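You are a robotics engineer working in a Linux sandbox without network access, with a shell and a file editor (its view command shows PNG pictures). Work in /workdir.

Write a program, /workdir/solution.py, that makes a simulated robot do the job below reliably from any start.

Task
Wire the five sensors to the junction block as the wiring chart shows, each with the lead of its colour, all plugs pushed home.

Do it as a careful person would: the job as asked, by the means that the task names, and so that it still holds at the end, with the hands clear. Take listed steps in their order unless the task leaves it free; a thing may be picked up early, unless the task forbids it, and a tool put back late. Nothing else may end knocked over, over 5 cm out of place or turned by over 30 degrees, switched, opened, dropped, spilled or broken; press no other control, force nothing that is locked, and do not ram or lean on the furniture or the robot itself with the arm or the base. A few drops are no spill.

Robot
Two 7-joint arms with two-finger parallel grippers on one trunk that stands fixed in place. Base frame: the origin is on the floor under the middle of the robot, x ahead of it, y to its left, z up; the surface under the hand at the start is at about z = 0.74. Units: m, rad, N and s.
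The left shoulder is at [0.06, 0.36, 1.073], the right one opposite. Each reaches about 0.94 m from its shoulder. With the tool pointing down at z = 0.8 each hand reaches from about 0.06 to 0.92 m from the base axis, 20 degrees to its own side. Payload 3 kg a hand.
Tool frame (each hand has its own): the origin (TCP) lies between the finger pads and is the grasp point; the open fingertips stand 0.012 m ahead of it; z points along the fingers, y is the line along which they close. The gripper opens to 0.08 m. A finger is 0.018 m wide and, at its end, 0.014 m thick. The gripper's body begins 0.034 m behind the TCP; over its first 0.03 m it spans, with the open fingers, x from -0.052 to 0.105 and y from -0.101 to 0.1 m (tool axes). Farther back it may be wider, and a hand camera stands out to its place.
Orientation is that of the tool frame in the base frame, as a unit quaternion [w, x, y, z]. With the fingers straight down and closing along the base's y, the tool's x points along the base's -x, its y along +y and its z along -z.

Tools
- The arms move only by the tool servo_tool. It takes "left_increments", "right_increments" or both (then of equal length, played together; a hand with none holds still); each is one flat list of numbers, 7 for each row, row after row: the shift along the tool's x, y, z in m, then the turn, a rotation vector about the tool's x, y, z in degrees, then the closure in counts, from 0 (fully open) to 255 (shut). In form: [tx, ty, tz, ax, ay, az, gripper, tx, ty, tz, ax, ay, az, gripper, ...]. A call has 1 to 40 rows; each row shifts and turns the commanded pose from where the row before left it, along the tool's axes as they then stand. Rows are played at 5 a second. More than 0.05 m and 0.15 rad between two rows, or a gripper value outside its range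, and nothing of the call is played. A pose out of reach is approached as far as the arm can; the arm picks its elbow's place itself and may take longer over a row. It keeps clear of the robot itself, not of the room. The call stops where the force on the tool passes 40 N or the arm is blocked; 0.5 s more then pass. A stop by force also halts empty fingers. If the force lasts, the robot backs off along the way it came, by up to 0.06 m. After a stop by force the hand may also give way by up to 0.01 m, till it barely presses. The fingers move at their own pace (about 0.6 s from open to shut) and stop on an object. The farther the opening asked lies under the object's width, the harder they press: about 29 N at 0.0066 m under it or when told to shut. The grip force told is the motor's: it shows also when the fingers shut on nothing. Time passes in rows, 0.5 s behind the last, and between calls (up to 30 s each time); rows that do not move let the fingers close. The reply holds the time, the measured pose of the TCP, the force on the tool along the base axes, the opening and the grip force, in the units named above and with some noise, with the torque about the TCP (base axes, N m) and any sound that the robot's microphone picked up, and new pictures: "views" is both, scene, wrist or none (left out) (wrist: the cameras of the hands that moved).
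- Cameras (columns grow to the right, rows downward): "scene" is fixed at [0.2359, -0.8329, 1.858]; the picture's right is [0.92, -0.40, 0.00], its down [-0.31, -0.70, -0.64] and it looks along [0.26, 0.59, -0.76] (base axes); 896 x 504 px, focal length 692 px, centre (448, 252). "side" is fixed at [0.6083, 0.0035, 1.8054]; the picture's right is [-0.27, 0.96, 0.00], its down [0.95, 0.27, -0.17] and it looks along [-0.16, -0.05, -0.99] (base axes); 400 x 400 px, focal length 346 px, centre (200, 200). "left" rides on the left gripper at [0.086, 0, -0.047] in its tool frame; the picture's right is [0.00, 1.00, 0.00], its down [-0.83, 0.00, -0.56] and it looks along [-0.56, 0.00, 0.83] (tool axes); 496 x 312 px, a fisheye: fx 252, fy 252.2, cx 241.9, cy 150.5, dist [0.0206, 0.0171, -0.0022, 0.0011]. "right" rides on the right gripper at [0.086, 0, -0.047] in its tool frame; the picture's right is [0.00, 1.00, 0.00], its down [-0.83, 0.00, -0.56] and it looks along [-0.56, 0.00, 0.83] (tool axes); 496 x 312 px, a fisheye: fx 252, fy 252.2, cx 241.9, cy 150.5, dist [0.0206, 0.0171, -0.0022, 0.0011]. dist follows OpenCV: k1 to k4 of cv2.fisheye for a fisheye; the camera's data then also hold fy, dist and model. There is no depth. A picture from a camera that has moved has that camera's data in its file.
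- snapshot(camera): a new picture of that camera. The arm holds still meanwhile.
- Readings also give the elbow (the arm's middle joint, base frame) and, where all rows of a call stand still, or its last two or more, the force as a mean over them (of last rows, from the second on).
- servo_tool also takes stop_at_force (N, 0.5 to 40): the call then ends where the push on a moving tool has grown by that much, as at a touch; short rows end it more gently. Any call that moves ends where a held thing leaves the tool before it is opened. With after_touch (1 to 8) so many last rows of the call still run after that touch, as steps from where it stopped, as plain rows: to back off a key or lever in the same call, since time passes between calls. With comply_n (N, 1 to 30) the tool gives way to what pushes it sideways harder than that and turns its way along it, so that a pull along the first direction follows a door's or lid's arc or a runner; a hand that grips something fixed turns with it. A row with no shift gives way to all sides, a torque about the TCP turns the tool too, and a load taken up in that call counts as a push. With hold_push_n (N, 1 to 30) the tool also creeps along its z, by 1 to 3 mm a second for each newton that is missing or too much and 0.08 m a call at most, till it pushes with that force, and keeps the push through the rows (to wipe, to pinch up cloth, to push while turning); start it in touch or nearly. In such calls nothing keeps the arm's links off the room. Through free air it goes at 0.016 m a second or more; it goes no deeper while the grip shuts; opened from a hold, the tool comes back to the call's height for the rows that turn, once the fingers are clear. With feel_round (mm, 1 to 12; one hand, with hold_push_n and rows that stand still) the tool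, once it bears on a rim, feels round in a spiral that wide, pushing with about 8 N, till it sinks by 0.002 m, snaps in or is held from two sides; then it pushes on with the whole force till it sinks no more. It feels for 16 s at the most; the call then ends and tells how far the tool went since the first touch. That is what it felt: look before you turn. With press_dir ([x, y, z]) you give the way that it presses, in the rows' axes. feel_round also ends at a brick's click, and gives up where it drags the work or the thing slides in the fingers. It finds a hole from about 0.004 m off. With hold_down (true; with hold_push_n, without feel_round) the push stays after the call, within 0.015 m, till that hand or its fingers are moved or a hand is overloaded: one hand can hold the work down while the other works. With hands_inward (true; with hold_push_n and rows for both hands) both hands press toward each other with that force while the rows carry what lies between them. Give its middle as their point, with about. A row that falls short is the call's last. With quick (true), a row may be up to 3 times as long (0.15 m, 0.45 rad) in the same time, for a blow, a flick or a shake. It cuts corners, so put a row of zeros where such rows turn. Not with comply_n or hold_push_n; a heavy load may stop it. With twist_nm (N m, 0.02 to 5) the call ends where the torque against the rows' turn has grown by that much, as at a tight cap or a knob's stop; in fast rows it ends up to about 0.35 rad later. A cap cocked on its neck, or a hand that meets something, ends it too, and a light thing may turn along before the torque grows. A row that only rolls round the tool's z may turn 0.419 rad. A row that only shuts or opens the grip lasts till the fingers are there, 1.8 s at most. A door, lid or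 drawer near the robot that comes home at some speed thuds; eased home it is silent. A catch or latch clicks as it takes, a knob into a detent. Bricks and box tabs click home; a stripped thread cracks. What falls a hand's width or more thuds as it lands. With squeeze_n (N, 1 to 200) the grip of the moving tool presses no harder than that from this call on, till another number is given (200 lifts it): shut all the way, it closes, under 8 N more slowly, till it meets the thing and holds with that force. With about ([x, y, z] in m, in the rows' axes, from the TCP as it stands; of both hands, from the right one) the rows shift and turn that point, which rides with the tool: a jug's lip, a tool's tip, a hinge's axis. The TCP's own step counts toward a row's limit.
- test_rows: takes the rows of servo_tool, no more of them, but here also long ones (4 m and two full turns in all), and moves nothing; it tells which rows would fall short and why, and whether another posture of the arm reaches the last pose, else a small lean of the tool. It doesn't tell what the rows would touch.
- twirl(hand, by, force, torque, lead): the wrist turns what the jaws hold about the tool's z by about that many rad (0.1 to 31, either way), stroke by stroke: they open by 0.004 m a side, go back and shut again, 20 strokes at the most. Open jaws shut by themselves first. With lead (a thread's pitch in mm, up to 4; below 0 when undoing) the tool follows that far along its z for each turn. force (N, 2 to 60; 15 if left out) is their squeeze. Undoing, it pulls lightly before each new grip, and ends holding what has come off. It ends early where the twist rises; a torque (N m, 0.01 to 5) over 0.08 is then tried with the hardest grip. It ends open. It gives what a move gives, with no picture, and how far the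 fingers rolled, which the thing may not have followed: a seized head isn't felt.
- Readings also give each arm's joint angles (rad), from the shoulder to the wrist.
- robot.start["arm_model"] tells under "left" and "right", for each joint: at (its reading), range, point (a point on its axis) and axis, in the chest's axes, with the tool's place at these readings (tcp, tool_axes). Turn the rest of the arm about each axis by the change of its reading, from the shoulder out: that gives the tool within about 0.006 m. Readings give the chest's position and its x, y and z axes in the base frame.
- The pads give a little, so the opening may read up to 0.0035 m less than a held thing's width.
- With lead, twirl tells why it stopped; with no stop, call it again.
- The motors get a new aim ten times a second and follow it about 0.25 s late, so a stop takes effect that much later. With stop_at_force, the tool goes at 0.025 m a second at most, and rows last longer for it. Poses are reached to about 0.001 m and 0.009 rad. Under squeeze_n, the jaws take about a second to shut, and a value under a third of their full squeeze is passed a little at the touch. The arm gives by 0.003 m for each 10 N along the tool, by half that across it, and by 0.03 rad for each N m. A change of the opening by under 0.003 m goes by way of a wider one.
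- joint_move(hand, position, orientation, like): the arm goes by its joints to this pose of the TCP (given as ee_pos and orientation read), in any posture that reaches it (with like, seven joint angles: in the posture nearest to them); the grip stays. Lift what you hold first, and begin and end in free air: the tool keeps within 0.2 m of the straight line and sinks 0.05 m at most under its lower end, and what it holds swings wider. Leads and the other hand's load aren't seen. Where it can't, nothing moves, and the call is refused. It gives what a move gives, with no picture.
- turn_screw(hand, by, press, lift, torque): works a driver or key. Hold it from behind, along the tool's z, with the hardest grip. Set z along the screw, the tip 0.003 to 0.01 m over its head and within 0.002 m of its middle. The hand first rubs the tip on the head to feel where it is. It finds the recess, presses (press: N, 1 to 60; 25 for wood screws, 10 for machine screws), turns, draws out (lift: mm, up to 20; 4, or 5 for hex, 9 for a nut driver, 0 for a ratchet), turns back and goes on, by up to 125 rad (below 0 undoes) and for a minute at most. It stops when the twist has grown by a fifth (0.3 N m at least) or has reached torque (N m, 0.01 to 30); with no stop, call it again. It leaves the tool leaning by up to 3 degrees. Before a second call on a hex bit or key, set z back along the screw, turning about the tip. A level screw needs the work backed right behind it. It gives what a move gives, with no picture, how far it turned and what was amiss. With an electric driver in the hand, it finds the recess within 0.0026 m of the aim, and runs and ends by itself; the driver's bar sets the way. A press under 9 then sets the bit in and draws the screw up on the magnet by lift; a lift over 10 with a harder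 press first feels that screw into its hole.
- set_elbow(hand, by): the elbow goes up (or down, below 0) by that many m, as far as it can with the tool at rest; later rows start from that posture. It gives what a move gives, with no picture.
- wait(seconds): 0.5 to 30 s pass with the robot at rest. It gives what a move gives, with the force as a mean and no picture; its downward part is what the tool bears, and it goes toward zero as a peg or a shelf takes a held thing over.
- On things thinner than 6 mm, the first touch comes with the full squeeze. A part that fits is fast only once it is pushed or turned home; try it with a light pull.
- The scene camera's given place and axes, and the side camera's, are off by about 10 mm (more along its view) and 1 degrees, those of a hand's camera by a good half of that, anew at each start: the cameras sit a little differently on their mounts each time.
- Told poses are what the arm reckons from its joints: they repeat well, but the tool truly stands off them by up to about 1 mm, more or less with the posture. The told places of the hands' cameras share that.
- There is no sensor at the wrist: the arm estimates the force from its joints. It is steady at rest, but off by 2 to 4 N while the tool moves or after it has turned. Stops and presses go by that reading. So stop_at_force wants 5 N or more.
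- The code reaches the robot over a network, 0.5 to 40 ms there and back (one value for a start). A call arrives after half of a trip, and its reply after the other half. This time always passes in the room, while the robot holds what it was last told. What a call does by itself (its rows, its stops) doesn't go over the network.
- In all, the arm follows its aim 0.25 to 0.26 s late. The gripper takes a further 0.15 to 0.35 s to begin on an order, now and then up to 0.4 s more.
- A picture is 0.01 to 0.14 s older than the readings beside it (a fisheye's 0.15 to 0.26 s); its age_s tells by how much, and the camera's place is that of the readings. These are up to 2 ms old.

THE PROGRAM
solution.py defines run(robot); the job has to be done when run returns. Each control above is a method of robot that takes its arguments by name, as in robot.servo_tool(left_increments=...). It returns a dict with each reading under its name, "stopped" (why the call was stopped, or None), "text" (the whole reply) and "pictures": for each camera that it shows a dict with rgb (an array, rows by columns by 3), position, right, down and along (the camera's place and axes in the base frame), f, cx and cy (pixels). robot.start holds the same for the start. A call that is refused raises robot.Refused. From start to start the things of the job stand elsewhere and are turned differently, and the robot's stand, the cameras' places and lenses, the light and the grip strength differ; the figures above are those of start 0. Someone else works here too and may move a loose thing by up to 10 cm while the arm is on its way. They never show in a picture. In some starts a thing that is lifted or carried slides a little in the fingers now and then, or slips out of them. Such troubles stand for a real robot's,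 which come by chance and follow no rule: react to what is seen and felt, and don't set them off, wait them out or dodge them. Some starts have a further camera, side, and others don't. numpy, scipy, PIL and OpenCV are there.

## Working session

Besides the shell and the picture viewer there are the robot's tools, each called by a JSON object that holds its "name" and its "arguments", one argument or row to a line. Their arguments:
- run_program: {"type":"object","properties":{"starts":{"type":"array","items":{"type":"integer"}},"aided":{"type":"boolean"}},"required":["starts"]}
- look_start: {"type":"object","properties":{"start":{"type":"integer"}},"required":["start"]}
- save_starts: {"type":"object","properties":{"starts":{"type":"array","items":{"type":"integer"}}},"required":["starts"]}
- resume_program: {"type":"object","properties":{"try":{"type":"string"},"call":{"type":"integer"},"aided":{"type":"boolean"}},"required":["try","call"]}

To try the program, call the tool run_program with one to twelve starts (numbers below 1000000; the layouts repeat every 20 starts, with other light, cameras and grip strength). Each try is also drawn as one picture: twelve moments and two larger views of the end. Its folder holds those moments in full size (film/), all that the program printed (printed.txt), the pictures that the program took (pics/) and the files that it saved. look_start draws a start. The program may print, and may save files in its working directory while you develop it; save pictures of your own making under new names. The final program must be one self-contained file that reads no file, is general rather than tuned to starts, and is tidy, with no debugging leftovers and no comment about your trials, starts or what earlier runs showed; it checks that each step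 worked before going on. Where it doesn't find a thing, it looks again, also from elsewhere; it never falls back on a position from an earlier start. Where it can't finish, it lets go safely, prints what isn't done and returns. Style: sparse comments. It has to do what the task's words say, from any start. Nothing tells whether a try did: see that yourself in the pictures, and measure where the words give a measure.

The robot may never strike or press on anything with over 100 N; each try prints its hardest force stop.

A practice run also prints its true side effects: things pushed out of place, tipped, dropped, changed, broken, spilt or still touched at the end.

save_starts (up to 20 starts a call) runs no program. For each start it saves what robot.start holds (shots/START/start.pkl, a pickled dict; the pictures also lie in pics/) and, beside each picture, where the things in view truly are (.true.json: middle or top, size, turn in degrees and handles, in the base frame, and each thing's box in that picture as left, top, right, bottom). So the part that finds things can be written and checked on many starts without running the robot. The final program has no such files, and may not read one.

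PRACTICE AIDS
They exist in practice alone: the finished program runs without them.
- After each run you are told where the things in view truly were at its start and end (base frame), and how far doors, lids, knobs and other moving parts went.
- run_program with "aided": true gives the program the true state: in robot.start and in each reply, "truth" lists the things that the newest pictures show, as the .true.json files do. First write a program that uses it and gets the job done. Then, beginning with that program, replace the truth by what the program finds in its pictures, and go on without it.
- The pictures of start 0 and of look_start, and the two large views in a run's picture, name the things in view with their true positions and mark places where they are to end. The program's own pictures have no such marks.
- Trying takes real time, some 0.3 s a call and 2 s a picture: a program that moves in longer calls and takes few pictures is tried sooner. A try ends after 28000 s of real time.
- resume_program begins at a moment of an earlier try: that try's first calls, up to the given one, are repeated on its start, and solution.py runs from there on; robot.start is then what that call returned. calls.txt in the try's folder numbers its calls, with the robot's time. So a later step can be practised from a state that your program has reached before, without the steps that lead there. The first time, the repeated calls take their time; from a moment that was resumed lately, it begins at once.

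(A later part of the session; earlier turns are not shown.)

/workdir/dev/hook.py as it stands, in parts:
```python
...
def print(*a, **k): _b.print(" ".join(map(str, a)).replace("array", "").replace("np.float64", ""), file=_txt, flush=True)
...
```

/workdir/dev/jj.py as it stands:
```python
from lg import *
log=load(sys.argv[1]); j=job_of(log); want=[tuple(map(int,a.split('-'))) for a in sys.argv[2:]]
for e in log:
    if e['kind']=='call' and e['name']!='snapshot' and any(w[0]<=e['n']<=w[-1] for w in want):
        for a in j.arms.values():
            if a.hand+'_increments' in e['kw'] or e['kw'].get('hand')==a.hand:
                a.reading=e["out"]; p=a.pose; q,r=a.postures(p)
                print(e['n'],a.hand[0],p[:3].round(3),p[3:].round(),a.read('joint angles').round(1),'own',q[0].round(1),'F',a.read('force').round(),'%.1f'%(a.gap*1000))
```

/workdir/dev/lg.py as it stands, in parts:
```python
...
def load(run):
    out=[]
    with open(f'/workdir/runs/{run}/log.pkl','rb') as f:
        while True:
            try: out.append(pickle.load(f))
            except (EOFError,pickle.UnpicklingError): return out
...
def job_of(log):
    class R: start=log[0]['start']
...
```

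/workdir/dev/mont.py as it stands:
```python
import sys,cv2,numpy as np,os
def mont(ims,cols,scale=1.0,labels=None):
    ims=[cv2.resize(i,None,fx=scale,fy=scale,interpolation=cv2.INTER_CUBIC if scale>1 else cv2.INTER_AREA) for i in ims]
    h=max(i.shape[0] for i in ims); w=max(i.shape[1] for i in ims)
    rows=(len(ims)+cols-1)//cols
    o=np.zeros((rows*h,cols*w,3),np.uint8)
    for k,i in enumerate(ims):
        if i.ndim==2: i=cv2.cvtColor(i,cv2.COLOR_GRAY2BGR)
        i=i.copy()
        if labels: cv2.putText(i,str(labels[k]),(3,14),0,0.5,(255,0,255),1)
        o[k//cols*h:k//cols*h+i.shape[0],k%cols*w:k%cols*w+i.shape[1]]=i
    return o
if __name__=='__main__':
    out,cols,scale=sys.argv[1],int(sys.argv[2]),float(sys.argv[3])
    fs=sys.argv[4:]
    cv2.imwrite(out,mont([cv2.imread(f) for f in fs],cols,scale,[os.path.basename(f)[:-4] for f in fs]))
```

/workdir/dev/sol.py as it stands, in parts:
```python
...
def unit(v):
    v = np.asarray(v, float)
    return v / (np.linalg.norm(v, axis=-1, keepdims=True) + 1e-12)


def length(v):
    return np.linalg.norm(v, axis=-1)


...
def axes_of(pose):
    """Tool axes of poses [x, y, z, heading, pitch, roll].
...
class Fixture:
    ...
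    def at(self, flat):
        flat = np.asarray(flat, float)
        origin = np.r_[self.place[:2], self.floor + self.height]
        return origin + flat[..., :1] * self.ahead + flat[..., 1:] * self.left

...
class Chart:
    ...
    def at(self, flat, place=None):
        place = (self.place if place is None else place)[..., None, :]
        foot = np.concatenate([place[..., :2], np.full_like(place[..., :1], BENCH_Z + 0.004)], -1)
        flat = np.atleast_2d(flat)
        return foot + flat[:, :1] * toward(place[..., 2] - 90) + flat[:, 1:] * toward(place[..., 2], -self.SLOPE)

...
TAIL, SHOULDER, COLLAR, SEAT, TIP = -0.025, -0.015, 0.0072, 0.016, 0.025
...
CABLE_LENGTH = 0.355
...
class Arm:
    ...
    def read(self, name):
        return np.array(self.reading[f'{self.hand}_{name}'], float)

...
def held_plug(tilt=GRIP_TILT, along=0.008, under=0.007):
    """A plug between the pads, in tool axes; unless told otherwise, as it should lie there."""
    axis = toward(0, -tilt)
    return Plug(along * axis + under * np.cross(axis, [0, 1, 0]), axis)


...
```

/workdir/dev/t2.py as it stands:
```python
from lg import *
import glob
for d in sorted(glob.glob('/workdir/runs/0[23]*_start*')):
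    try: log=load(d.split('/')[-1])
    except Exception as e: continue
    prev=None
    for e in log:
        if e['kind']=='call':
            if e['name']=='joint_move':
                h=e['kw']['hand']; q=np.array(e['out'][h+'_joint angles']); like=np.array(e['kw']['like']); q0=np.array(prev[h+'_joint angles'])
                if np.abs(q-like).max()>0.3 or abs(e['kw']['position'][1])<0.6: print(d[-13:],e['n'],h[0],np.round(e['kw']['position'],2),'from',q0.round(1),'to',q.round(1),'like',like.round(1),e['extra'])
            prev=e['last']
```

```bash
cd /workdir/dev && sed -i 's/if np.abs(q-like).max()>0.3 or/if np.abs(q0-like).max()>1.3 or np.abs(q-like).max()>0.15 or/' t2.py && python3 t2.py; python3 o.py 032_start201 150 200 1 | cut -c1-1500
```

```text
s/020_start10 143 r [ 0.55 -0.68  1.05] from [ 1.9 -0.2 -2.4  2.  -0.1  1.1 -0.5] to [-0.5  0.1 -0.1  2.   0.   1.1 -0.6] like [-0.6  0.1 -0.   2.  -0.   1.1 -0.6] []
s/020_start10 229 l [0.55 0.68 1.05] from [ 1.3 -0.9 -1.5  1.9 -0.9  1.4  0. ] to [-0.5  0.1 -0.1  2.   0.   1.  -0.6] like [-0.6  0.1  0.   2.   0.   1.  -0.6] []
s/020_start10 325 r [ 0.55 -0.68  1.05] from [ 1.3 -0.9 -1.5  1.9 -0.9  1.4  0. ] to [-0.5  0.1 -0.1  2.   0.   1.  -0.6] like [-0.6  0.1  0.   2.   0.   1.1 -0.6] []
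s/020_start10 488 r [ 0.55 -0.68  1.05] from [ 1.4 -0.4 -1.9  2.  -0.4  1.1 -0.3] to [-0.6  0.1 -0.   2.  -0.   1.  -0.6] like [-0.6  0.1 -0.   2.  -0.   1.1 -0.6] []
s/020_start11 127 l [0.55 0.68 1.05] from [ 1.9 -0.2 -2.4  2.  -0.1  1.1 -0.5] to [-0.5  0.1 -0.1  2.   0.   1.1 -0.6] like [-0.6  0.1  0.   2.   0.   1.1 -0.6] []
s/020_start11 143 l [0.58 0.15 1.34] from [-1.2 -0.4  1.2  1.5  0.6  1.6 -0.9] to [ 0.3 -0.1  0.1  1.5  0.2  1.5 -0.6] like [ 0.3 -0.1  0.   1.5  0.2  1.5 -0.6] []
s/020_start11 201 r [ 0.55 -0.68  1.05] from [-2.6 -0.4  1.9  2.   0.4  1.1 -0.8] to [-0.6  0.1  0.   2.   0.   1.  -0.6] like [-0.6  0.1  0.   2.   0.   1.  -0.6] []
s/020_start11 203 l [0.55 0.68 1.05] from [ 1.3 -0.7 -1.7  1.9 -0.7  1.2 -0.1] to [-0.6  0.1 -0.   2.   0.   1.1 -0.6] like [-0.6  0.1  0.   2.   0.   1.1 -0.6] []
s/020_start11 316 r [ 0.55 -0.68  1.05] from [ 1.9 -0.2 -2.4  2.  -0.1  1.1 -0.5] to [-0.5  0.1 -0.1  2.   0.   1.1 -0.6] like [-0.6  0.1 -0.   2.  -0.   1.1 -0.6] []
s/020_start11 413 r [ 0.55 -0.68  1.05] from [ 1.9 -0.2 -2.4  2.  -0.1  1.1 -0.5] to [-0.5  0.1 -0.   2.   0.   1.1 -0.6] like [-0.6  0.1 -0.   2.   0.   1.1 -0.6] []
s/020_start11 494 r [ 0.55 -0.68  1.05] from [ 1.7 -0.2 -2.3  2.  -0.2  1.1 -0.5] to [-0.5  0.1 -0.   2.   0.   1.1 -0.6] like [-0.6  0.1 -0.   2.  -0.   1.1 -0.6] []
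s/020_start12 112 l [0.55 0.68 1.05] from [ 1.9 -0.2 -2.5  2.  -0.1  1.1 -0.5] to [-0.5  0.1 -0.1  2.   0.   1.1 -0.6] like [-0.6  0.1  0.   2.   0.   1.1 -0.6] []
s/020_start12 169 l [0.55 0.68 1.05] from [ 1.4 -0.4 -1.8  1.9 -0.5  1.1 -0.3] to [-0.5  0.1 -0.   1.9  0.   1.1 -0.6] like [-0.6  0.1  0.   1.9  0.   1.1 -0.6] []
s/020_start12 266 r [ 0.55 -0.68  1.05] from [ 1.9 -0.2 -2.5  2.  -0.1  1.1 -0.5] to [-0.5  0.1 -0.1  2.   0.   1.1 -0.6] like [-0.6  0.1  0.   2.   0.   1.1 -0.6] []
s/020_start13 185 l [0.55 0.68 1.05] from [ 1.8 -0.2 -2.4  2.  -0.1  1.1 -0.5] to [-0.6  0.1 -0.   2.  -0.   1.1 -0.6] like [-0.6  0.1 -0.   2.  -0.   1.1 -0.6] []
s/020_start13 254 r [ 0.55 -0.68  1.05] from [ 1.9 -0.2 -2.4  2.  -0.1  1.1 -0.5] to [-0.5  0.1 -0.1  2.   0.   1.  -0.6] like [-0.6  0.1  0.   2.   0.   1.  -0.6] []
s/020_start13 326 r [ 0.56 -0.68  1.04] from [ 1.4 -0.6 -1.7  1.9 -0.6  1.2 -0.2] to [-0.5  0.2 -0.   1.9  0.   1.1 -0.6] like [-0.6  0.2 -0.   1.9 -0.   1.1 -0.6] []
s/020_start13 405 r [ 0.55 -0.68  1.05] from [ 1.5 -0.3 -1.9  1.9 -0.4  1.1 -0.3] to [-0.5  0.1 -0.   2.  -0.   1.  -0.6] like [-0.6  0.1 -0.   2.  -0.   1.1 -0.6] []
ns/020_start7 113 l [0.55 0.68 1.05] from [ 1.9 -0.2 -2.4  2.  -0.1  1.1 -0.5] to [-0.5  0.1 -0.   2.   0.   1.1 -0.6] like [-0.6  0.1 -0.   2.  -0.   1.1 -0.6] []
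ns/020_start7 184 l [0.55 0.68 1.05] from [ 1.9 -0.2 -2.4  2.  -0.1  1.1 -0.5] to [-0.5  0.1 -0.1  2.   0.   1.1 -0.6] like [-0.6  0.1  0.   2.   0.   1.1 -0.6] []
ns/020_start7 253 r [ 0.55 -0.68  1.05] from [ 1.9 -0.2 -2.4  2.  -0.1  1.1 -0.5] to [-0.6  0.1 -0.   2.   0.   1.1 -0.6] like [-0.6  0.1  0.   2.   0.   1.1 -0.6] []
ns/020_start7 323 r [ 0.55 -0.68  1.05] from [ 1.9 -0.2 -2.4  2.  -0.1  1.1 -0.5] to [-0.5  0.1 -0.1  2.   0.   1.  -0.6] like [-0.6  0.1  0.   2.   0.   1.  -0.6] []
ns/020_start7 402 r [ 0.55 -0.68  1.05] from [ 1.5 -0.3 -1.9  1.9 -0.3  1.1 -0.3] to [-0.6  0.1 -0.   2.   0.   1.1 -0.6] like [-0.6  0.1  0.   2.   0.   1.1 -0.6] []
ns/020_start8 140 l [0.55 0.68 1.05] from [ 1.9 -0.2 -2.4  2.  -0.1  1.1 -0.5] to [-0.6  0.1 -0.   2.   0.   1.  -0.6] like [-0.6  0.1  0.   2.   0.   1.  -0.6] []
ns/020_start8 211 l [0.55 0.68 1.05] from [ 1.3 -0.9 -1.6  1.9 -0.9  1.4 -0. ] to [-0.5  0.1 -0.1  2.   0.   1.1 -0.6] like [-0.6  0.1  0.   2.   0.   1.1 -0.6] []
ns/020_start8 294 r [ 0.55 -0.68  1.05] from [ 1.9 -0.2 -2.4  2.  -0.1  1.1 -0.5] to [-0.5  0.1 -0.   2.   0.   1.1 -0.6] like [-0.6  0.1 -0.   2.   0.   1.1 -0.6] []
ns/020_start8 375 r [ 0.55 -0.68  1.05] from [ 1.9 -0.2 -2.4  2.  -0.1  1.1 -0.5] to [-0.5  0.1 -0.1  2.   0.   1.1 -0.6] like [-0.6  0.1 -0.   2.  -0.   1.1 -0.6] []
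ns/020_start8 455 r [ 0.55 -0.68  1.05] from [ 1.4 -0.4 -1.8  1.9 -0.4  1.1 -0.3] to [-0.5  0.1 -0.1  2.   0.   1.1 -0.6] like [-0.6  0.1 -0.   2.   0.   1.1 -0.6] []
s/021_start11 10 r [ 0.55 -0.68  1.05] from [ 0.7  0.7 -1.5  1.9  0.7  1.2 -1.1] to [-0.6  0.1 -0.   2.   0.   1.1 -0.6] like [-0.6  0.1  0.   2.   0.   1.1 -0.6] []
s/022_start11 25 l [0.55 0.68 1.05] from [-1.1  0.1  1.3  2.2  2.9 -0.6 -2.8] to [-0.6  0.1  0.   2.  -0.   1.1 -0.6] like [-0.6  0.1  0.   2.   0.   1.1 -0.6] []
s/023_start12 141 l [0.55 0.68 1.05] from [ 1.3 -0.9 -1.5  1.9 -0.9  1.4 -0. ] to [-0.5  0.1 -0.1  2.   0.   1.  -0.6] like [-0.6  0.1  0.   2.   0.   1.  -0.6] []
s/023_start12 211 l [0.55 0.68 1.05] from [ 1.3 -0.5 -1.8  1.9 -0.5  1.2 -0.2] to [-0.5  0.1 -0.   2.   0.   1.  -0.6] like [-0.6  0.1  0.   2.   0.   1.  -0.6] []
s/023_start12 294 r [ 0.55 -0.68  1.05] from [ 1.9 -0.2 -2.4  2.  -0.1  1.1 -0.5] to [-0.6  0.1 -0.   2.   0.   1.  -0.6] like [-0.6  0.1  0.   2.   0.   1.  -0.6] []
s/023_start12 392 r [ 0.55 -0.68  1.05] from [ 1.3 -0.9 -1.6  1.9 -0.9  1.4 -0. ] to [-0.6  0.1 -0.   2.   0.   1.1 -0.6] like [-0.6  0.1  0.   1.9  0.   1.1 -0.6] []
s/023_start14 114 l [0.55 0.68 1.05] from [ 1.9 -0.2 -2.4  2.  -0.1  1.1 -0.5] to [-0.5  0.1 -0.   2.   0.   1.  -0.6] like [-0.6  0.1  0.   2.   0.   1.  -0.6] []
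s/023_start14 198 l [0.55 0.68 1.05] from [ 1.3 -0.9 -1.6  1.9 -0.9  1.4 -0. ] to [-0.5  0.1 -0.1  2.   0.   1.  -0.6] like [-0.6  0.1 -0.   2.  -0.   1.1 -0.6] []
s/023_start14 363 r [ 0.55 -0.68  1.05] from [ 1.9 -0.2 -2.4  2.  -0.1  1.1 -0.5] to [-0.6  0.1 -0.   2.   0.   1.  -0.6] like [-0.6  0.1 -0.   2.  -0.   1.  -0.6] []
s/023_start14 440 r [ 0.55 -0.68  1.05] from [ 1.9 -0.2 -2.4  2.  -0.1  1.1 -0.5] to [-0.5  0.1 -0.1  2.   0.   1.1 -0.6] like [-0.6  0.1  0.   2.   0.   1.1 -0.6] []
s/023_start15 171 l [0.55 0.68 1.05] from [ 1.9 -0.2 -2.4  2.  -0.1  1.1 -0.5] to [-0.6  0.1 -0.   2.  -0.   1.  -0.6] like [-0.6  0.1 -0.   2.  -0.   1.  -0.6] []
s/023_start15 267 r [ 0.55 -0.68  1.05] from [ 1.8 -0.2 -2.4  2.  -0.1  1.1 -0.5] to [-0.5  0.1 -0.1  2.   0.   1.1 -0.6] like [-0.6  0.1  0.   2.   0.   1.1 -0.6] []
s/023_start15 337 r [ 0.55 -0.68  1.05] from [ 1.9 -0.2 -2.4  1.9 -0.1  1.1 -0.5] to [-0.5  0.1 -0.   2.   0.   1.  -0.6] like [-0.6  0.1  0.   2.   0.   1.1 -0.6] []
s/023_start15 414 r [ 0.55 -0.68  1.05] from [ 1.7 -0.2 -2.3  1.9 -0.2  1.1 -0.5] to [-0.5  0.1 -0.1  1.9  0.   1.1 -0.6] like [-0.6  0.1  0.   1.9  0.   1.1 -0.6] []
s/023_start17 42 l [0.55 0.68 1.05] from [ 1.4 -0.4 -1.9  1.9 -0.4  1.1 -0.3] to [-0.6  0.1 -0.   2.   0.   1.1 -0.6] like [-0.6  0.1  0.   2.   0.   1.1 -0.6] []
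s/023_start17 127 l [0.55 0.68 1.05] from [ 1.9 -0.2 -2.4  2.  -0.1  1.1 -0.5] to [-0.5  0.1 -0.1  2.   0.   1.1 -0.6] like [-0.6  0.1  0.   2.   0.   1.  -0.6] []
s/023_start17 184 l [0.55 0.68 1.05] from [ 1.9 -0.2 -2.4  2.  -0.1  1.1 -0.5] to [-0.5  0.1 -0.1  2.   0.   1.1 -0.6] like [-0.6  0.1 -0.   2.  -0.   1.1 -0.6] []
s/023_start17 437 r [ 0.55 -0.68  1.05] from [ 1.9 -0.2 -2.4  2.  -0.1  1.1 -0.5] to [-0.5  0.1 -0.   2.   0.   1.1 -0.6] like [-0.6  0.1  0.   2.   0.   1.1 -0.6] []
s/023_start18 113 l [0.55 0.68 1.05] from [ 1.9 -0.2 -2.4  2.  -0.1  1.1 -0.5] to [-0.5  0.1 -0.   2.   0.   1.  -0.6] like [-0.6  0.1 -0.   2.  -0.   1.1 -0.6] []
s/023_start18 197 l [0.55 0.68 1.05] from [ 1.3 -1.  -1.5  1.9 -1.   1.5  0. ] to [-0.5  0.1 -0.1  2.   0.   1.  -0.6] like [-0.6  0.1  0.   2.   0.   1.1 -0.6] []
s/023_start18 280 r [ 0.55 -0.68  1.05] from [ 1.9 -0.2 -2.4  2.  -0.1  1.  -0.5] to [-0.5  0.1 -0.   2.   0.   1.  -0.6] like [-0.6  0.1  0.   2.   0.   1.  -0.6] []
s/023_start18 377 r [ 0.55 -0.68  1.05] from [ 1.9 -0.2 -2.4  2.  -0.1  1.1 -0.5] to [-0.6  0.1 -0.   2.   0.   1.  -0.6] like [-0.6  0.1  0.   2.   0.   1.1 -0.6] []
s/023_start18 454 r [ 0.55 -0.68  1.05] from [ 1.9 -0.2 -2.4  1.9 -0.1  1.1 -0.5] to [-0.5  0.1 -0.   2.   0.   1.1 -0.6] like [-0.6  0.1 -0.   2.  -0.   1.1 -0.6] []
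s/023_start18 610 l [0.55 0.68 1.05] from [-2.6 -0.3  1.9  1.9  0.4  1.1 -0.8] to [-0.6  0.1  0.   2.  -0.   1.1 -0.6] like [-0.6  0.1  0.   2.   0.   1.1 -0.6] []
s/023_start18 618 r [ 0.55 -0.68  1.05] from [-2.6 -0.4  1.9  1.9  0.4  1.1 -0.9] to [-0.6  0.1  0.   2.  -0.   1.1 -0.6] like [-0.6  0.1  0.   2.   0.   1.1 -0.6] []
s/023_start19 114 l [0.55 0.68 1.05] from [ 1.9 -0.2 -2.4  2.  -0.1  1.1 -0.5] to [-0.5  0.1 -0.   2.  -0.   1.  -0.6] like [-0.6  0.1 -0.   2.  -0.   1.1 -0.6] []
s/023_start19 130 l [0.61 0.16 1.34] from [-1.4 -0.2  1.5  1.4  0.4  1.6 -0.8] to [-0.2  0.   0.5  1.4  0.2  1.5 -0.7] like [ 0.3  0.   0.   1.4  0.2  1.5 -0.7] []
s/023_start19 187 l [0.55 0.68 1.05] from [ 1.3 -0.8 -1.6  1.9 -0.9  1.4 -0. ] to [-0.5  0.1 -0.1  2.   0.   1.1 -0.6] like [-0.6  0.1  0.   2.   0.   1.1 -0.6] []
s/023_start19 297 r [ 0.55 -0.68  1.05] from [ 1.9 -0.2 -2.5  2.  -0.1  1.1 -0.5] to [-0.5  0.1 -0.1  2.   0.   1.1 -0.6] like [-0.6  0.1  0.   2.   0.   1.  -0.6] []
s/023_start19 381 r [ 0.55 -0.68  1.05] from [ 1.3 -0.7 -1.6  1.9 -0.7  1.2 -0.1] to [-0.5  0.1 -0.1  2.   0.   1.1 -0.6] like [-0.6  0.1  0.   2.   0.   1.1 -0.6] []
s/031_start11 2 r [ 0.55 -0.68  1.05] from [ 1.9 -0.2 -2.4  2.  -0.1  1.  -0.5] to [-0.5  0.1 -0.1  2.   0.   1.  -0.6] like [-0.6  0.1  0.   2.   0.   1.  -0.6] []
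s/031_start11 23 l [0.55 0.68 1.05] from [ 1.4 -0.4 -1.9  2.  -0.4  1.1 -0.3] to [-0.6  0.1 -0.   2.   0.   1.  -0.6] like [-0.6  0.1  0.   2.   0.   1.  -0.6] []
/032_start200 113 l [0.55 0.68 1.05] from [ 1.9 -0.2 -2.4  2.  -0.1  1.  -0.5] to [-0.5  0.1 -0.   2.   0.   1.  -0.6] like [-0.6  0.1  0.   2.   0.   1.  -0.6] []
/032_start200 181 l [0.55 0.68 1.05] from [ 1.3 -1.  -1.5  1.9 -1.   1.5  0. ] to [-0.5  0.1 -0.1  2.   0.   1.1 -0.6] like [-0.6  0.1  0.   2.  -0.   1.1 -0.6] []
/032_start200 649 r [ 0.55 -0.68  1.05] from [ 1.8 -0.2 -2.4  2.  -0.1  1.1 -0.5] to [-0.6  0.1 -0.   2.  -0.   1.  -0.6] like [-0.6  0.1 -0.   2.   0.   1.  -0.6] []
/032_start201 98 l [0.55 0.68 1.05] from [ 1.9 -0.2 -2.5  2.  -0.1  1.1 -0.5] to [-0.6  0.1 -0.   2.   0.   1.  -0.6] like [-0.6  0.1 -0.   2.  -0.   1.1 -0.6] []
/032_start201 112 l [0.61 0.16 1.34] from [ 2.4 -0.  -2.1  1.4  0.2  1.5 -0.7] to [ 2.4 -0.  -2.1  1.4  0.2  1.5 -0.7] like [ 0.3  0.   0.   1.4  0.2  1.5 -0.7] []
/032_start201 170 l [0.55 0.68 1.05] from [ 1.3 -0.9 -1.5  1.9 -1.   1.4  0. ] to [-0.5  0.1 -0.   2.   0.   1.1 -0.6] like [-0.6  0.1 -0.   2.  -0.   1.1 -0.6] []
/032_start201 250 r [ 0.55 -0.68  1.05] from [ 1.9 -0.2 -2.4  2.  -0.1  1.1 -0.5] to [-0.5  0.1 -0.   2.   0.   1.  -0.6] like [-0.6  0.1  0.   2.   0.   1.  -0.6] []
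/032_start201 319 r [ 0.55 -0.68  1.05] from [ 1.3 -0.8 -1.6  1.9 -0.8  1.3 -0.1] to [-0.5  0.1 -0.1  1.9  0.   1.1 -0.6] like [-0.6  0.1 -0.   1.9 -0.   1.1 -0.6] []
/032_start202 110 l [0.55 0.68 1.05] from [ 1.3 -0.6 -1.7  1.9 -0.6  1.2 -0.2] to [-0.5  0.1 -0.1  2.   0.   1.  -0.6] like [-0.6  0.1 -0.   2.  -0.   1.1 -0.6] []
/032_start202 271 r [ 0.55 -0.68  1.05] from [ 1.9 -0.2 -2.4  1.9 -0.1  1.1 -0.5] to [-0.6  0.1 -0.   2.   0.   1.1 -0.6] like [-0.6  0.1 -0.   1.9 -0.   1.1 -0.6] []
/032_start202 329 r [ 0.55 -0.68  1.05] from [ 1.9 -0.2 -2.5  1.9 -0.1  1.1 -0.5] to [-0.5  0.1 -0.   2.   0.   1.1 -0.6] like [-0.6  0.1 -0.   1.9 -0.   1.1 -0.6] []
/032_start203 139 r [ 0.55 -0.68  1.05] from [ 1.4 -0.4 -1.9  1.9 -0.4  1.1 -0.3] to [-0.5  0.1 -0.   2.   0.   1.1 -0.6] like [-0.6  0.1 -0.   1.9 -0.   1.1 -0.6] []
/032_start203 209 l [0.55 0.68 1.05] from [ 1.3 -0.9 -1.5  1.9 -0.9  1.4  0. ] to [-0.5  0.1 -0.1  1.9  0.   1.1 -0.6] like [-0.6  0.1 -0.   2.  -0.   1.1 -0.6] []
/032_start203 291 r [ 0.55 -0.68  1.05] from [ 1.9 -0.2 -2.4  2.  -0.1  1.1 -0.5] to [-0.5  0.1 -0.1  2.   0.   1.  -0.6] like [-0.6  0.1  0.   2.   0.   1.  -0.6] []
/032_start203 293 l [0.55 0.68 1.05] from [-2.6 -0.4  1.9  1.9  0.4  1.1 -0.8] to [-0.6  0.1  0.   2.   0.   1.1 -0.6] like [-0.6  0.1  0.   2.   0.   1.1 -0.6] []
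/032_start204 124 l [0.55 0.68 1.05] from [ 1.9 -0.2 -2.4  2.  -0.1  1.1 -0.5] to [-0.5  0.1 -0.   2.   0.   1.  -0.6] like [-0.6  0.1  0.   2.   0.   1.  -0.6] []
/032_start204 192 l [0.55 0.68 1.05] from [ 1.3 -0.7 -1.7  1.9 -0.7  1.3 -0.1] to [-0.6  0.1 -0.   1.9  0.   1.1 -0.6] like [-0.6  0.1  0.   1.9  0.   1.1 -0.6] []
/032_start204 379 r [ 0.55 -0.68  1.05] from [ 1.9 -0.2 -2.4  2.  -0.1  1.1 -0.5] to [-0.5  0.1 -0.1  2.   0.   1.1 -0.6] like [-0.6  0.1 -0.   2.  -0.   1.1 -0.6] []
/032_start204 455 r [ 0.55 -0.68  1.05] from [ 1.8 -0.2 -2.4  2.  -0.1  1.1 -0.5] to [-0.5  0.1 -0.1  2.   0.   1.1 -0.6] like [-0.6  0.1  0.   2.   0.   1.1 -0.6] []
/032_start205 179 l [0.55 0.68 1.05] from [ 1.4 -0.4 -1.8  1.9 -0.5  1.2 -0.3] to [-0.5  0.1 -0.1  2.   0.   1.1 -0.6] like [-0.6  0.1 -0.   2.  -0.   1.1 -0.6] []
/032_start205 273 r [ 0.55 -0.68  1.05] from [ 2.  -0.2 -2.5  1.9 -0.1  1.1 -0.5] to [-0.6  0.1 -0.   1.9  0.   1.1 -0.6] like [-0.6  0.1 -0.   1.9 -0.   1.1 -0.6] []
/032_start205 344 r [ 0.55 -0.68  1.05] from [ 1.3 -0.7 -1.6  1.9 -0.7  1.3 -0.1] to [-0.5  0.1 -0.1  2.   0.   1.1 -0.6] like [-0.6  0.1  0.   2.   0.   1.1 -0.6] []
/032_start206 99 l [0.55 0.68 1.05] from [ 1.9 -0.2 -2.4  2.  -0.1  1.1 -0.5] to [-0.6  0.1 -0.   2.   0.   1.  -0.6] like [-0.6  0.1  0.   2.   0.   1.  -0.6] []
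/032_start206 166 r [ 0.55 -0.68  1.05] from [-2.6 -0.4  1.9  1.9  0.4  1.1 -0.8] to [-0.6  0.1  0.   2.   0.   1.1 -0.6] like [-0.6  0.1  0.   2.   0.   1.1 -0.6] []
/032_start206 168 l [0.55 0.68 1.05] from [ 1.9 -0.2 -2.4  2.  -0.1  1.1 -0.5] to [-0.5  0.1 -0.1  2.   0.   1.1 -0.6] like [-0.6  0.1 -0.   2.  -0.   1.1 -0.6] []
/032_start206 248 r [ 0.55 -0.68  1.05] from [ 1.8 -0.2 -2.4  1.9 -0.2  1.1 -0.5] to [-0.5  0.1 -0.   2.  -0.   1.1 -0.6] like [-0.6  0.1 -0.   1.9 -0.   1.1 -0.6] []
/032_start206 320 r [ 0.55 -0.68  1.05] from [ 1.9 -0.2 -2.4  2.  -0.1  1.1 -0.5] to [-0.5  0.1 -0.1  2.   0.   1.1 -0.6] like [-0.6  0.1  0.   2.  -0.   1.1 -0.6] []
/032_start207 111 l [0.55 0.68 1.05] from [ 1.9 -0.2 -2.4  2.  -0.1  1.1 -0.5] to [-0.6  0.1 -0.   2.  -0.   1.1 -0.6] like [-0.6  0.1 -0.   2.  -0.   1.1 -0.6] []
/032_start207 179 l [0.55 0.68 1.05] from [ 1.8 -0.2 -2.4  2.  -0.1  1.1 -0.5] to [-0.5  0.1 -0.1  2.   0.   1.1 -0.6] like [-0.6  0.1  0.   2.   0.   1.1 -0.6] []
/032_start207 259 r [ 0.55 -0.68  1.05] from [ 1.9 -0.2 -2.4  2.  -0.1  1.1 -0.5] to [-0.6  0.1 -0.   2.   0.   1.  -0.6] like [-0.6  0.1 -0.   2.  -0.   1.1 -0.6] []
/032_start207 336 r [ 0.55 -0.68  1.05] from [ 1.3 -0.8 -1.6  1.9 -0.9  1.4 -0. ] to [-0.5  0.1 -0.1  2.   0.   1.1 -0.6] like [-0.6  0.1  0.   2.   0.   1.1 -0.6] []
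/032_start207 416 r [ 0.55 -0.68  1.05] from [ 1.9 -0.2 -2.4  2.  -0.1  1.1 -0.5] to [-0.5  0.1 -0.1  2.   0.   1.  -0.6] like [-0.6  0.1 -0.   2.  -0.   1.1 -0.6] []
/032_start207 485 l [0.55 0.68 1.05] from [-2.5 -0.4  1.8  1.9  0.5  1.1 -0.9] to [-0.6  0.1 -0.   2.   0.   1.  -0.6] like [-0.6  0.1 -0.   2.  -0.   1.  -0.6] []
/032_start207 493 r [ 0.55 -0.68  1.05] from [ 1.8 -0.2 -2.4  2.  -0.1  1.1 -0.5] to [-0.5  0.1 -0.   2.   0.   1.1 -0.6] like [-0.6  0.1 -0.   2.  -0.   1.1 -0.6] []
/032_start208 123 l [0.55 0.68 1.05] from [ 1.9 -0.2 -2.4  2.  -0.1  1.1 -0.5] to [-0.5  0.1 -0.1  2.   0.   1.1 -0.6] like [-0.6  0.1  0.   2.   0.   1.  -0.6] []
/032_start208 204 l [0.55 0.68 1.05] from [ 1.3 -0.8 -1.6  1.9 -0.9  1.4 -0. ] to [-0.5  0.1 -0.1  1.9  0.   1.1 -0.6] like [-0.6  0.1 -0.   1.9 -0.   1.1 -0.6] []
/032_start208 289 r [ 0.55 -0.68  1.05] from [ 1.9 -0.2 -2.5  2.  -0.1  1.1 -0.5] to [-0.5  0.1 -0.   2.   0.   1.  -0.6] like [-0.6  0.1 -0.   2.  -0.   1.  -0.6] []
/032_start208 360 r [ 0.55 -0.68  1.05] from [ 1.9 -0.2 -2.4  2.  -0.1  1.  -0.5] to [-0.5  0.1 -0.1  2.   0.   1.  -0.6] like [-0.6  0.1  0.   2.   0.   1.  -0.6] []
/032_start209 100 r [ 0.55 -0.68  1.05] from [ 1.9 -0.2 -2.4  2.  -0.1  1.1 -0.5] to [-0.6  0.1 -0.   2.   0.   1.  -0.6] like [-0.6  0.1  0.   2.   0.   1.  -0.6] []
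/032_start209 171 l [0.55 0.68 1.05] from [ 1.9 -0.2 -2.4  2.  -0.1  1.1 -0.5] to [-0.5  0.1 -0.1  2.   0.   1.1 -0.6] like [-0.6  0.1  0.   2.   0.   1.1 -0.6] []
/032_start209 238 r [ 0.55 -0.68  1.05] from [ 1.9 -0.2 -2.4  2.  -0.1  1.1 -0.5] to [-0.5  0.1 -0.1  2.   0.   1.  -0.6] like [-0.6  0.1  0.   2.   0.   1.1 -0.6] []
/032_start209 306 r [ 0.55 -0.68  1.05] from [ 1.3 -1.  -1.5  1.9 -1.   1.5  0.1] to [-0.5  0.1 -0.1  2.   0.   1.  -0.6] like [-0.6  0.1  0.   2.   0.   1.1 -0.6] []
/032_start209 396 r [ 0.55 -0.68  1.05] from [ 1.3 -0.8 -1.6  1.9 -0.9  1.3 -0. ] to [-0.5  0.1 -0.1  2.   0.   1.  -0.6] like [-0.6  0.1  0.   2.   0.   1.  -0.6] []
032_start201  ; left SHORT joint 1 at its end ; short by 0.007 m and 0.035 rad) ; EARLY ; @150 SETBACK black hands ([26 -119 283] (12.7)) ([88 -10 349] (13.0)) ; left SHORT joint 1 at its end ; short by 0.007 m and 0.035 rad) ; EARLY ; @151 SETBACK black hands ([27 -118 282] (12.7)) ([89 -10 349] (13.0)) ; left SHORT joint 1 at its end ; short by 0.005 m and 0.035 rad) ; EARLY ; @152 SETBACK black hands ([27 -119 282] (12.7)) ([89 -11 348] (12.7)) ; left SHORT joint 1 at its end ; short by 0.006 m and 0.035 rad) ; EARLY ; @153 SETBACK black hands ([28 -118 282] (12.7)) ([90 -9 349] (12.7)) ; left SHORT joint 1 at its end ; short by 0.005 m and 0.017 rad) ; EARLY ; @154 SETBACK black hands ([26 -119 283] (12.7)) ([90 -10 348] (12.7)) ; left SHORT joint 1 at its end ; short by 0.006 m and 0.035 rad) ; EARLY ; @155 SETBACK black hands ([27 -119 282] (12.7)) ([89 -12 348] (12.7)) ; left SHORT joint 1 at its end ; short by 0.006 m and 0.035 rad) ; EARLY ; @156 SETBACK black hands ([26 -118 283] (12.7)) ([89 -11 348] (12.7)) ; left SHORT joint 1 at its end ; short by 0.005 m and 0.035 rad) ; EARLY ; @157 SETBACK black hands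 ([27 -118 283] (12.7)) ([90 -10 350] (12.7)) ; left SHORT joint 1 at its end ; short by 0.005 m and 0.035 rad) ; EARLY ; @158 SETBACK black hands ([28 -118 283] (12.7)) ([89 -12 348] (12.7)) ; releasing [3 0 -1] [-1 -1 -5] ; order [B3 B2 B1] 1.8 ; order [B3 B2 B1] 1.8
176 == green (0.56 [144 262 8] -3) (0.55 [164 257 7] 0) ; L CABLE 0.10 10.0 a0 g18 [260 0 0] ; closed 3.2 33.4 ; dang 0.67 s2 5@159 ; catch r [260 -48 -5] 0.1 ; releasing [-2 -2 -4] [2 -1 0]
```

```bash
cd /workdir/dev && cat > t2.py <<'E'
from lg import *
import glob,os,re
for d in sorted(glob.glob('/workdir/runs/0*_start*')):
    if not os.path.exists(d+'/out.txt') or 'left the tool' not in open(d+'/out.txt').read(): continue
    try: log=load(d.split('/')[-1]); c=[x for x in log if x['kind']=='cal'][0]
    except Exception as e: continue
    calls=[e for e in log if e['kind']=='call']
    for i,e in enumerate(calls):
        m=re.search(r'row (\d+) \((\w+) hand\): the held thing left',' '.join(e['extra']))
        if m:
            h=m[2]; p=np.array(e['out'][h+'_ee_pos']); b=np.r_[c['block'][:2],0.74]
            k=i-1
            while k>0 and calls[k]['last'][h+'_grip_force']>10: k-=1
            print(d[14:],e['n'],h[0],'row',m[1],'/',e['kw'].get(h+'_increments'),'at',((p-b)*1000).round(),'gap before %.1f'%(1000*calls[i-1]['last'][h+'_finger_gap']),'gripped at',((calls[k+1]['last'][h+'_ee_pos']-b)*1000).round(),'%.1f s ago'%(e['last']['time']-calls[k+1]['last']['time']))
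E
python3 t2.py
```

```text
008_start0 239 r row 2 / 16 at [ 101. -242.   58.] gap before 0.0 gripped at [ 101. -243.   15.] 2.4 s ago
015_start0 95 l row 4 / None at [ 71.  88. 220.] gap before 12.5 gripped at [ 71.  88. 220.] 0.0 s ago
015_start0 426 l row 14 / 14 at [137. 121. 190.] gap before 12.7 gripped at [-125.  116.   15.] 43.6 s ago
017_start0 243 l row 3 / 4 at [ 76. -71. 346.] gap before 79.8 gripped at [ 76. -71. 346.] 0.0 s ago
017_start0 301 l row 11 / 40 at [-125.  115.  170.] gap before 12.7 gripped at [-125.  115.   16.] 4.6 s ago
017_start0 339 l row 5 / 5 at [154.  76.  75.] gap before 12.5 gripped at [-131.   99.   17.] 61.2 s ago
020_start11 268 l row 18 / 23 at [ 25. 114. 355.] gap before 12.9 gripped at [ 54. -50. 294.] 4.1 s ago
020_start12 292 l row 17 / 22 at [ 14. 112. 354.] gap before 13.1 gripped at [-126.  223.   16.] 35.1 s ago
020_start12 680 l row 11 / 25 at [ 11. 138. 367.] gap before 13.1 gripped at [ 52. -74. 275.] 12.3 s ago
020_start13 124 r row 3 / 4 at [ 87.  33. 310.] gap before 80.2 gripped at [ 87.  33. 310.] 0.0 s ago
023_start12 80 l row 21 / 23 at [ 65.  71. 365.] gap before 13.1 gripped at [ 53. -74. 290.] 4.7 s ago
023_start17 80 l row 20 / 23 at [ 89.  87. 373.] gap before 12.8 gripped at [133. -93. 292.] 4.6 s ago
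023_start17 383 l row 13 / 13 at [115. 184. 231.] gap before 12.8 gripped at [131. -72. 287.] 12.9 s ago
032_start200 285 l row 22 / 40 at [-130.  113.  391.] gap before 12.8 gripped at [-128.  113.   16.] 6.7 s ago
032_start203 83 r row 18 / 24 at [  27. -149.  385.] gap before 12.7 gripped at [  -1. -190.   16.] 59.2 s ago
```

```bash
cd /workdir/dev && cat > t2.py <<'E'
from lg import *
for r,n in (('020_start11',268),('020_start12',292),('020_start12',680),('023_start12',80),('023_start17',80),('032_start203',83),('023_start17',383)):
    log=load(r); j=job_of(log); e=[e for e in log if e['kind']=='call' and e['n']==n][0]
    T=[];s=''
    for a in j.arms.values():
        a.reading=e['out']; p=a.pose; R=axes_of(p); h=held_plug(); T.append((p[:3]+R@h.at(TAIL),-R@h.axis)); s+=' %s %s F %s gap %.1f'%(a.hand[0],p[3:].round(),a.read('force').round(),a.gap*1000)
    d=T[1][0]-T[0][0]
    print(r,n,'tails apart %.3f'%length(d),'angles',np.degrees(np.arccos([T[0][1]@unit(d),-T[1][1]@unit(d)])).round(),s)
print(CABLE_LENGTH)
E
python3 t2.py; python3 o.py 032_start200 270 300 1 | cut -c1-900; cat ../runs/032_start200/printed.txt | tail -5; ls ../runs/032_start200
```

```text
020_start11 268 tails apart 0.172 angles [104.  78.]  r [223. -27. -24.] F [ 1. -1. -4.] gap 12.6 l [133. -30.  14.] F [-3. -2. -1.] gap 0.0
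020_start12 292 tails apart 0.171 angles [106.  78.]  r [221. -26. -26.] F [  3.  -1. -11.] gap 12.9 l [134. -30.  15.] F [-2. -2. -4.] gap 0.0
020_start12 680 tails apart 0.185 angles [98. 75.]  r [232. -33. -14.] F [ 0. -3. -5.] gap 12.7 l [132. -31.   8.] F [-1. -1.  2.] gap 0.0
023_start12 80 tails apart 0.148 angles [ 72. 129.]  r [213. -22. -25.] F [ 3. -3. -2.] gap 12.7 l [159.  -8.  40.] F [-2. -4. -4.] gap 0.0
023_start17 80 tails apart 0.157 angles [ 76. 117.]  r [219. -27. -20.] F [ 7.  3. -1.] gap 12.5 l [148. -18.  34.] F [-1. -2. -1.] gap 0.0
032_start203 83 tails apart 0.181 angles [96. 79.]  r [229. -31. -18.] F [ 2.  1. -2.] gap 0.0 l [127. -33.  10.] F [-1.  0. -3.] gap 12.7
023_start17 383 tails apart 0.180 angles [80. 86.]  r [207. -18.  -5.] F [ 1.  3. -3.] gap 12.5 l [122. -52.   6.] F [ 1. -0.  0.] gap 0.0
0.355
032_start200  ; order [B2 B1] 1.0 ; order [B2 B1] 1.0
278 == orange (0.64 [-84 80 6] 0) (0.63 [-131 108 6] 0) ; L ready 3.0 a-7 g30 [256 15 44] ; closed 12.8 39.2 ; thud thud | stopped in row 22 (left hand): the held thing left the tool ; SLIP ; @286 SETBACK orange hands ([42 -631 308] (25.7)) ([-128 113 391] (26.0))
655 t=1224 seated 8 tries [0, 12, 0, 0, 0]
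calls.txt
film
film.png
log.pkl
out.txt
pics
printed.txt
solution.py
```

```bash
cd /workdir/dev && grep -h "caught" ../runs/032_*/out.txt ../runs/023_*/out.txt | cut -c1-120; grep -n -B8 -A12 "pop" ../runs/032_start207/out.txt | cut -c1-200 | head -40; grep -n "^SEAT\|^TAIL\|^TIP\|RADIUS =\|^HAND\|def finger_boxes" -A3 parts/p1.py parts/p3.py | cut -c1-160 | head -40
```

```text
310 t=654 caught [-0.0202  0.0369  0.0582] [-1.3 -2.2 -0.2] 2
420 t=904 caught [ 0.0009 -0.0019 -0.0009] [-2.3  2.3  4.7] 2
310 t=662 caught [-0.0121  0.0314  0.0319] [ 3.3 -2.   1.7] 2
397 t=855 caught [-0.0124  0.0309  0.0353] [-2.2 -4.1 -0.8] 2
270 t=586 caught [-0.0008 -0.0004 -0.0093] [0.4 0.  0.1] 1
435 t=944 caught [ 0.0007 -0.0011  0.0019] [-0.6 -1.3  3.9] 2
73-293 t=625 catch r [250. -48.  -2.] 0.0
74-303 t=645 held 0.45 along -6.4 under 8.6 tilt 41.4  12.6
75-303 t=645 insertion left [110. -49.] 0.0
76-306 t=654 hover  [] None
77-   [307 t=658] heard: snap
78-307 t=658 pushed [-0.1  0.3 -1.1] [-1.4 -0.9  0.4] None
79-   [310 t=662] stopped in row 13 (left hand): the force on the tool changed by as much as was asked; the commanded pose now lies on the row's line, as far along as the tool got
80-310 t=662 caught [-0.0121  0.0314  0.0319] [ 3.3 -2.   1.7] 2
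81:   [313 t=675] heard: pop
82-319 t=679 held 0.46 along -8.1 under 9.9 tilt 45.9  12.5
83-319 t=679 insertion right [155. -44.] 0.5
84-322 t=687 hover  [] None
85-   [323 t=694] heard: snap
86-323 t=694 pushed [ 2.  -0.6 -1. ] [-0.3 -1.5  1.2] None
87-342 t=732 audit o0+ 0.96 0.7 | o1+ -0.47 3.5 | g0+ 0.90 0.7 | g1+ 0.89 0.0 | p0+ 1.05 0.0 | p1+ 1.21 2.3 | b0+ 0.97 -0.3 | b1+ 0.82 0.3
88-342 t=732 insertion right [245. -30.] 0.7
89-342 t=732 insertion left [115. -30.] 0.7
90-347 t=749 again [0.  0.3 0.6] [-0.3  1.8  2.4] 0.013
91-349 t=753 again [ 0.3  0.2 -0.3] [-5.4  1.6 21.4] 0.0123
92-366 t=784 audit o0+ 0.98 0.3 | g0+ 0.93 0.0 | g1+ 0.63 -1.3 | p0+ 1.03 -0.7 | p1+ 1.14 0.0 | b0+ 0.88 -1.3 | b1+ 0.85 -1.0
93-366 t=784 order ['B2', 'B1'] 0.8
94-367 t=789 insertion right [155. -46.] 0.5
95-367 t=789 insertion left [110. -46.] 1.4
96:   [372 t=801] heard: pop
97-380 t=819 dangling 0.67 off [21. 42. 23.] sw 0 tilt 18@192
98-380 t=819 catch r [285. -48. -18.] 0.4
99-390 t=838 held 0.43 along -8.5 under 7.4 tilt 42.5  12.8
100-390 t=838 insertion left [110. -48.] 0.0
101-393 t=847 hover  [] None
102-   [394 t=850] heard: snap
103-394 t=850 pushed [-0.1  0.3 -0.3] [ 1.4 -2.6  1. ] None
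104-   [397 t=855] stopped in row 13 (left hand): the force on the tool changed by as much as was asked; the commanded pose now lies on the row's line, as far along as the tool got
105-397 t=855 caught [-0.0124  0.0309  0.0353] [-2.2 -4.1 -0.8] 2
106-406 t=871 held 0.52 along -8.9 under 9.7 tilt 40.6  12.5
107-406 t=871 insertion right [155. -49.] 0.5
108-409 t=879 hover  [] None
parts/p1.py:151:def finger_boxes(gap):
parts/p1.py-152-    g = gap / 2
parts/p1.py-153-    shapes = [(0.009, 0.0, 0.0145, -0.008, 0.012), (0.010, 0.004, 0.021, -0.018, -0.008),
parts/p1.py-154-              (0.011, 0.004, 0.027, -0.036, -0.018)]
--
parts/p1.py:160:HAND = [PALM,
parts/p1.py-161-        box((-0.030, 0.030), (-0.070, 0.070), (-0.110, -0.060)),
parts/p1.py-162-        box((-0.052, -0.020), (-0.019, 0.019), (-0.084, -0.044)),
parts/p1.py-163-        box((0.020, 0.080), (-0.006, 0.006), (-0.092, -0.066)),
--
parts/p3.py:4:TAIL, SHOULDER, COLLAR, SEAT, TIP = -0.025, -0.015, 0.0072, 0.016, 0.025
parts/p3.py:5:RADIUS, COLLAR_RADIUS, PIN_RADIUS, CABLE_RADIUS = 0.007, 0.0063, 0.0025, 0.002
parts/p3.py-6-CABLE_LENGTH = 0.355
parts/p3.py-7-
parts/p3.py-8-
```

```bash
cd /workdir/dev && for r in ../runs/032_*; do echo -n "${r: -3}: "; grep -h "audit\|again" $r/out.txt | sed -E 's/.*audit.*(p1\+ [0-9.]+ [-0-9.]+).*/\1/; s/.*again \[ *[-0-9.]+ +[-0-9.]+ +([-0-9.]+) *\].*/z\1/' | tr '\n' ';'; echo; done; python3 jj.py 032_start207 307-314 | cut -c1-45,125-; python3 jj.py 032_start207 394-401 | cut -c1-45,125-; sed -n 309,314p ../runs/032_start207/calls.txt
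```

```text
200: p1+ 1.25 0.0;
201: p1+ 1.20 1.7;
202: p1+ 1.17 1.3;z0.6;z-18.8;p1+ 1.20 0.0;
203: z-1.2;p1+ 1.07 0.5;
204: p1+ 1.14 -0.5;
205: p1+ 1.16 1.7;z-0.;z-0.1;p1+ 1.16 0.7;
206: p1+ 1.06 0.0;
207: p1+ 1.21 2.3;z0.6;z-0.3;p1+ 1.14 0.0;p1+ 1.12 1.0;z-0.;z-1.2;p1+ 1.11 0.0;
208: z-4.4;p1+ 1.11 0.3;z0.1;z-0.8;p1+ 1.13 0.0;
209: p1+ 1.21 1.5;z2.;z1.8;p1+ 1.18 2.0;z1.4;z-15.6;p1+ 1.23 1.7;
307 l [0.659 0.068 0.819] [110. -49.  -0.] [--1. -1.  0.] 12.6
308 l [0.659 0.068 0.819] [110. -49.  -0.] [--1. -2. -2.] 12.6
309 l [0.659 0.068 0.819] [110. -48.   0.] [ -2. -1. -2.] 25.6
310 l [0.647 0.099 0.852] [110. -49.  -0.] [- 3. -2.  2.] 25.4
311 l [0.627 0.063 0.875] [110. -49.  -0.] [--4. -1. -1.] 25.8
312 l [0.626 0.062 0.997] [110. -49.  -0.] [- 3. -1.  1.] 25.8
313 r [0.534 0.061 1.019] [195. -10. -32.] [-3. 4. 5.] 12.5
313 l [0.601 0.159 1.084] [180.  18.  45.] [--1.  1. -2.] 25.8
314 r [0.534 0.059 1.019] [195. -10. -32.] [-3. 5. 5.] 12.5
394 l [0.659 0.067 0.822] [110. -48.  -0.] [- 1. -3.  1.] 12.8
395 l [0.659 0.067 0.822] [110. -48.  -0.] [- 0. -1.  0.] 12.8
396 l [0.659 0.067 0.822] [110. -48.  -0.] [- 1. -0. -0.] 25.8
397 l [0.647 0.097 0.857] [109. -47.   0.] [--2. -4. -1.] 25.6
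398 l [0.627 0.062 0.877] [110. -47.   0.] [--1. -0.  0.] 25.8
399 l [0.625 0.059 1.001] [109. -47.   0.] [- 2. -0. -1.] 25.8
400 r [0.535 0.06  1.018] [195. -10. -32.] [--4.  1.  1.] 12.5
400 l [0.602 0.16  1.085] [180.  18.  45.] [- 1.  1. -0.] 25.8
401 r [0.534 0.059 1.018] [195. -10. -32.] [--3.  1. -0.] 12.5
309 659.5 s servo_tool
310 662.5 s servo_tool
311 666.0 s servo_tool
312 672.0 s servo_tool
313 675.4 s servo_tool
314 676.4 s servo_tool
```

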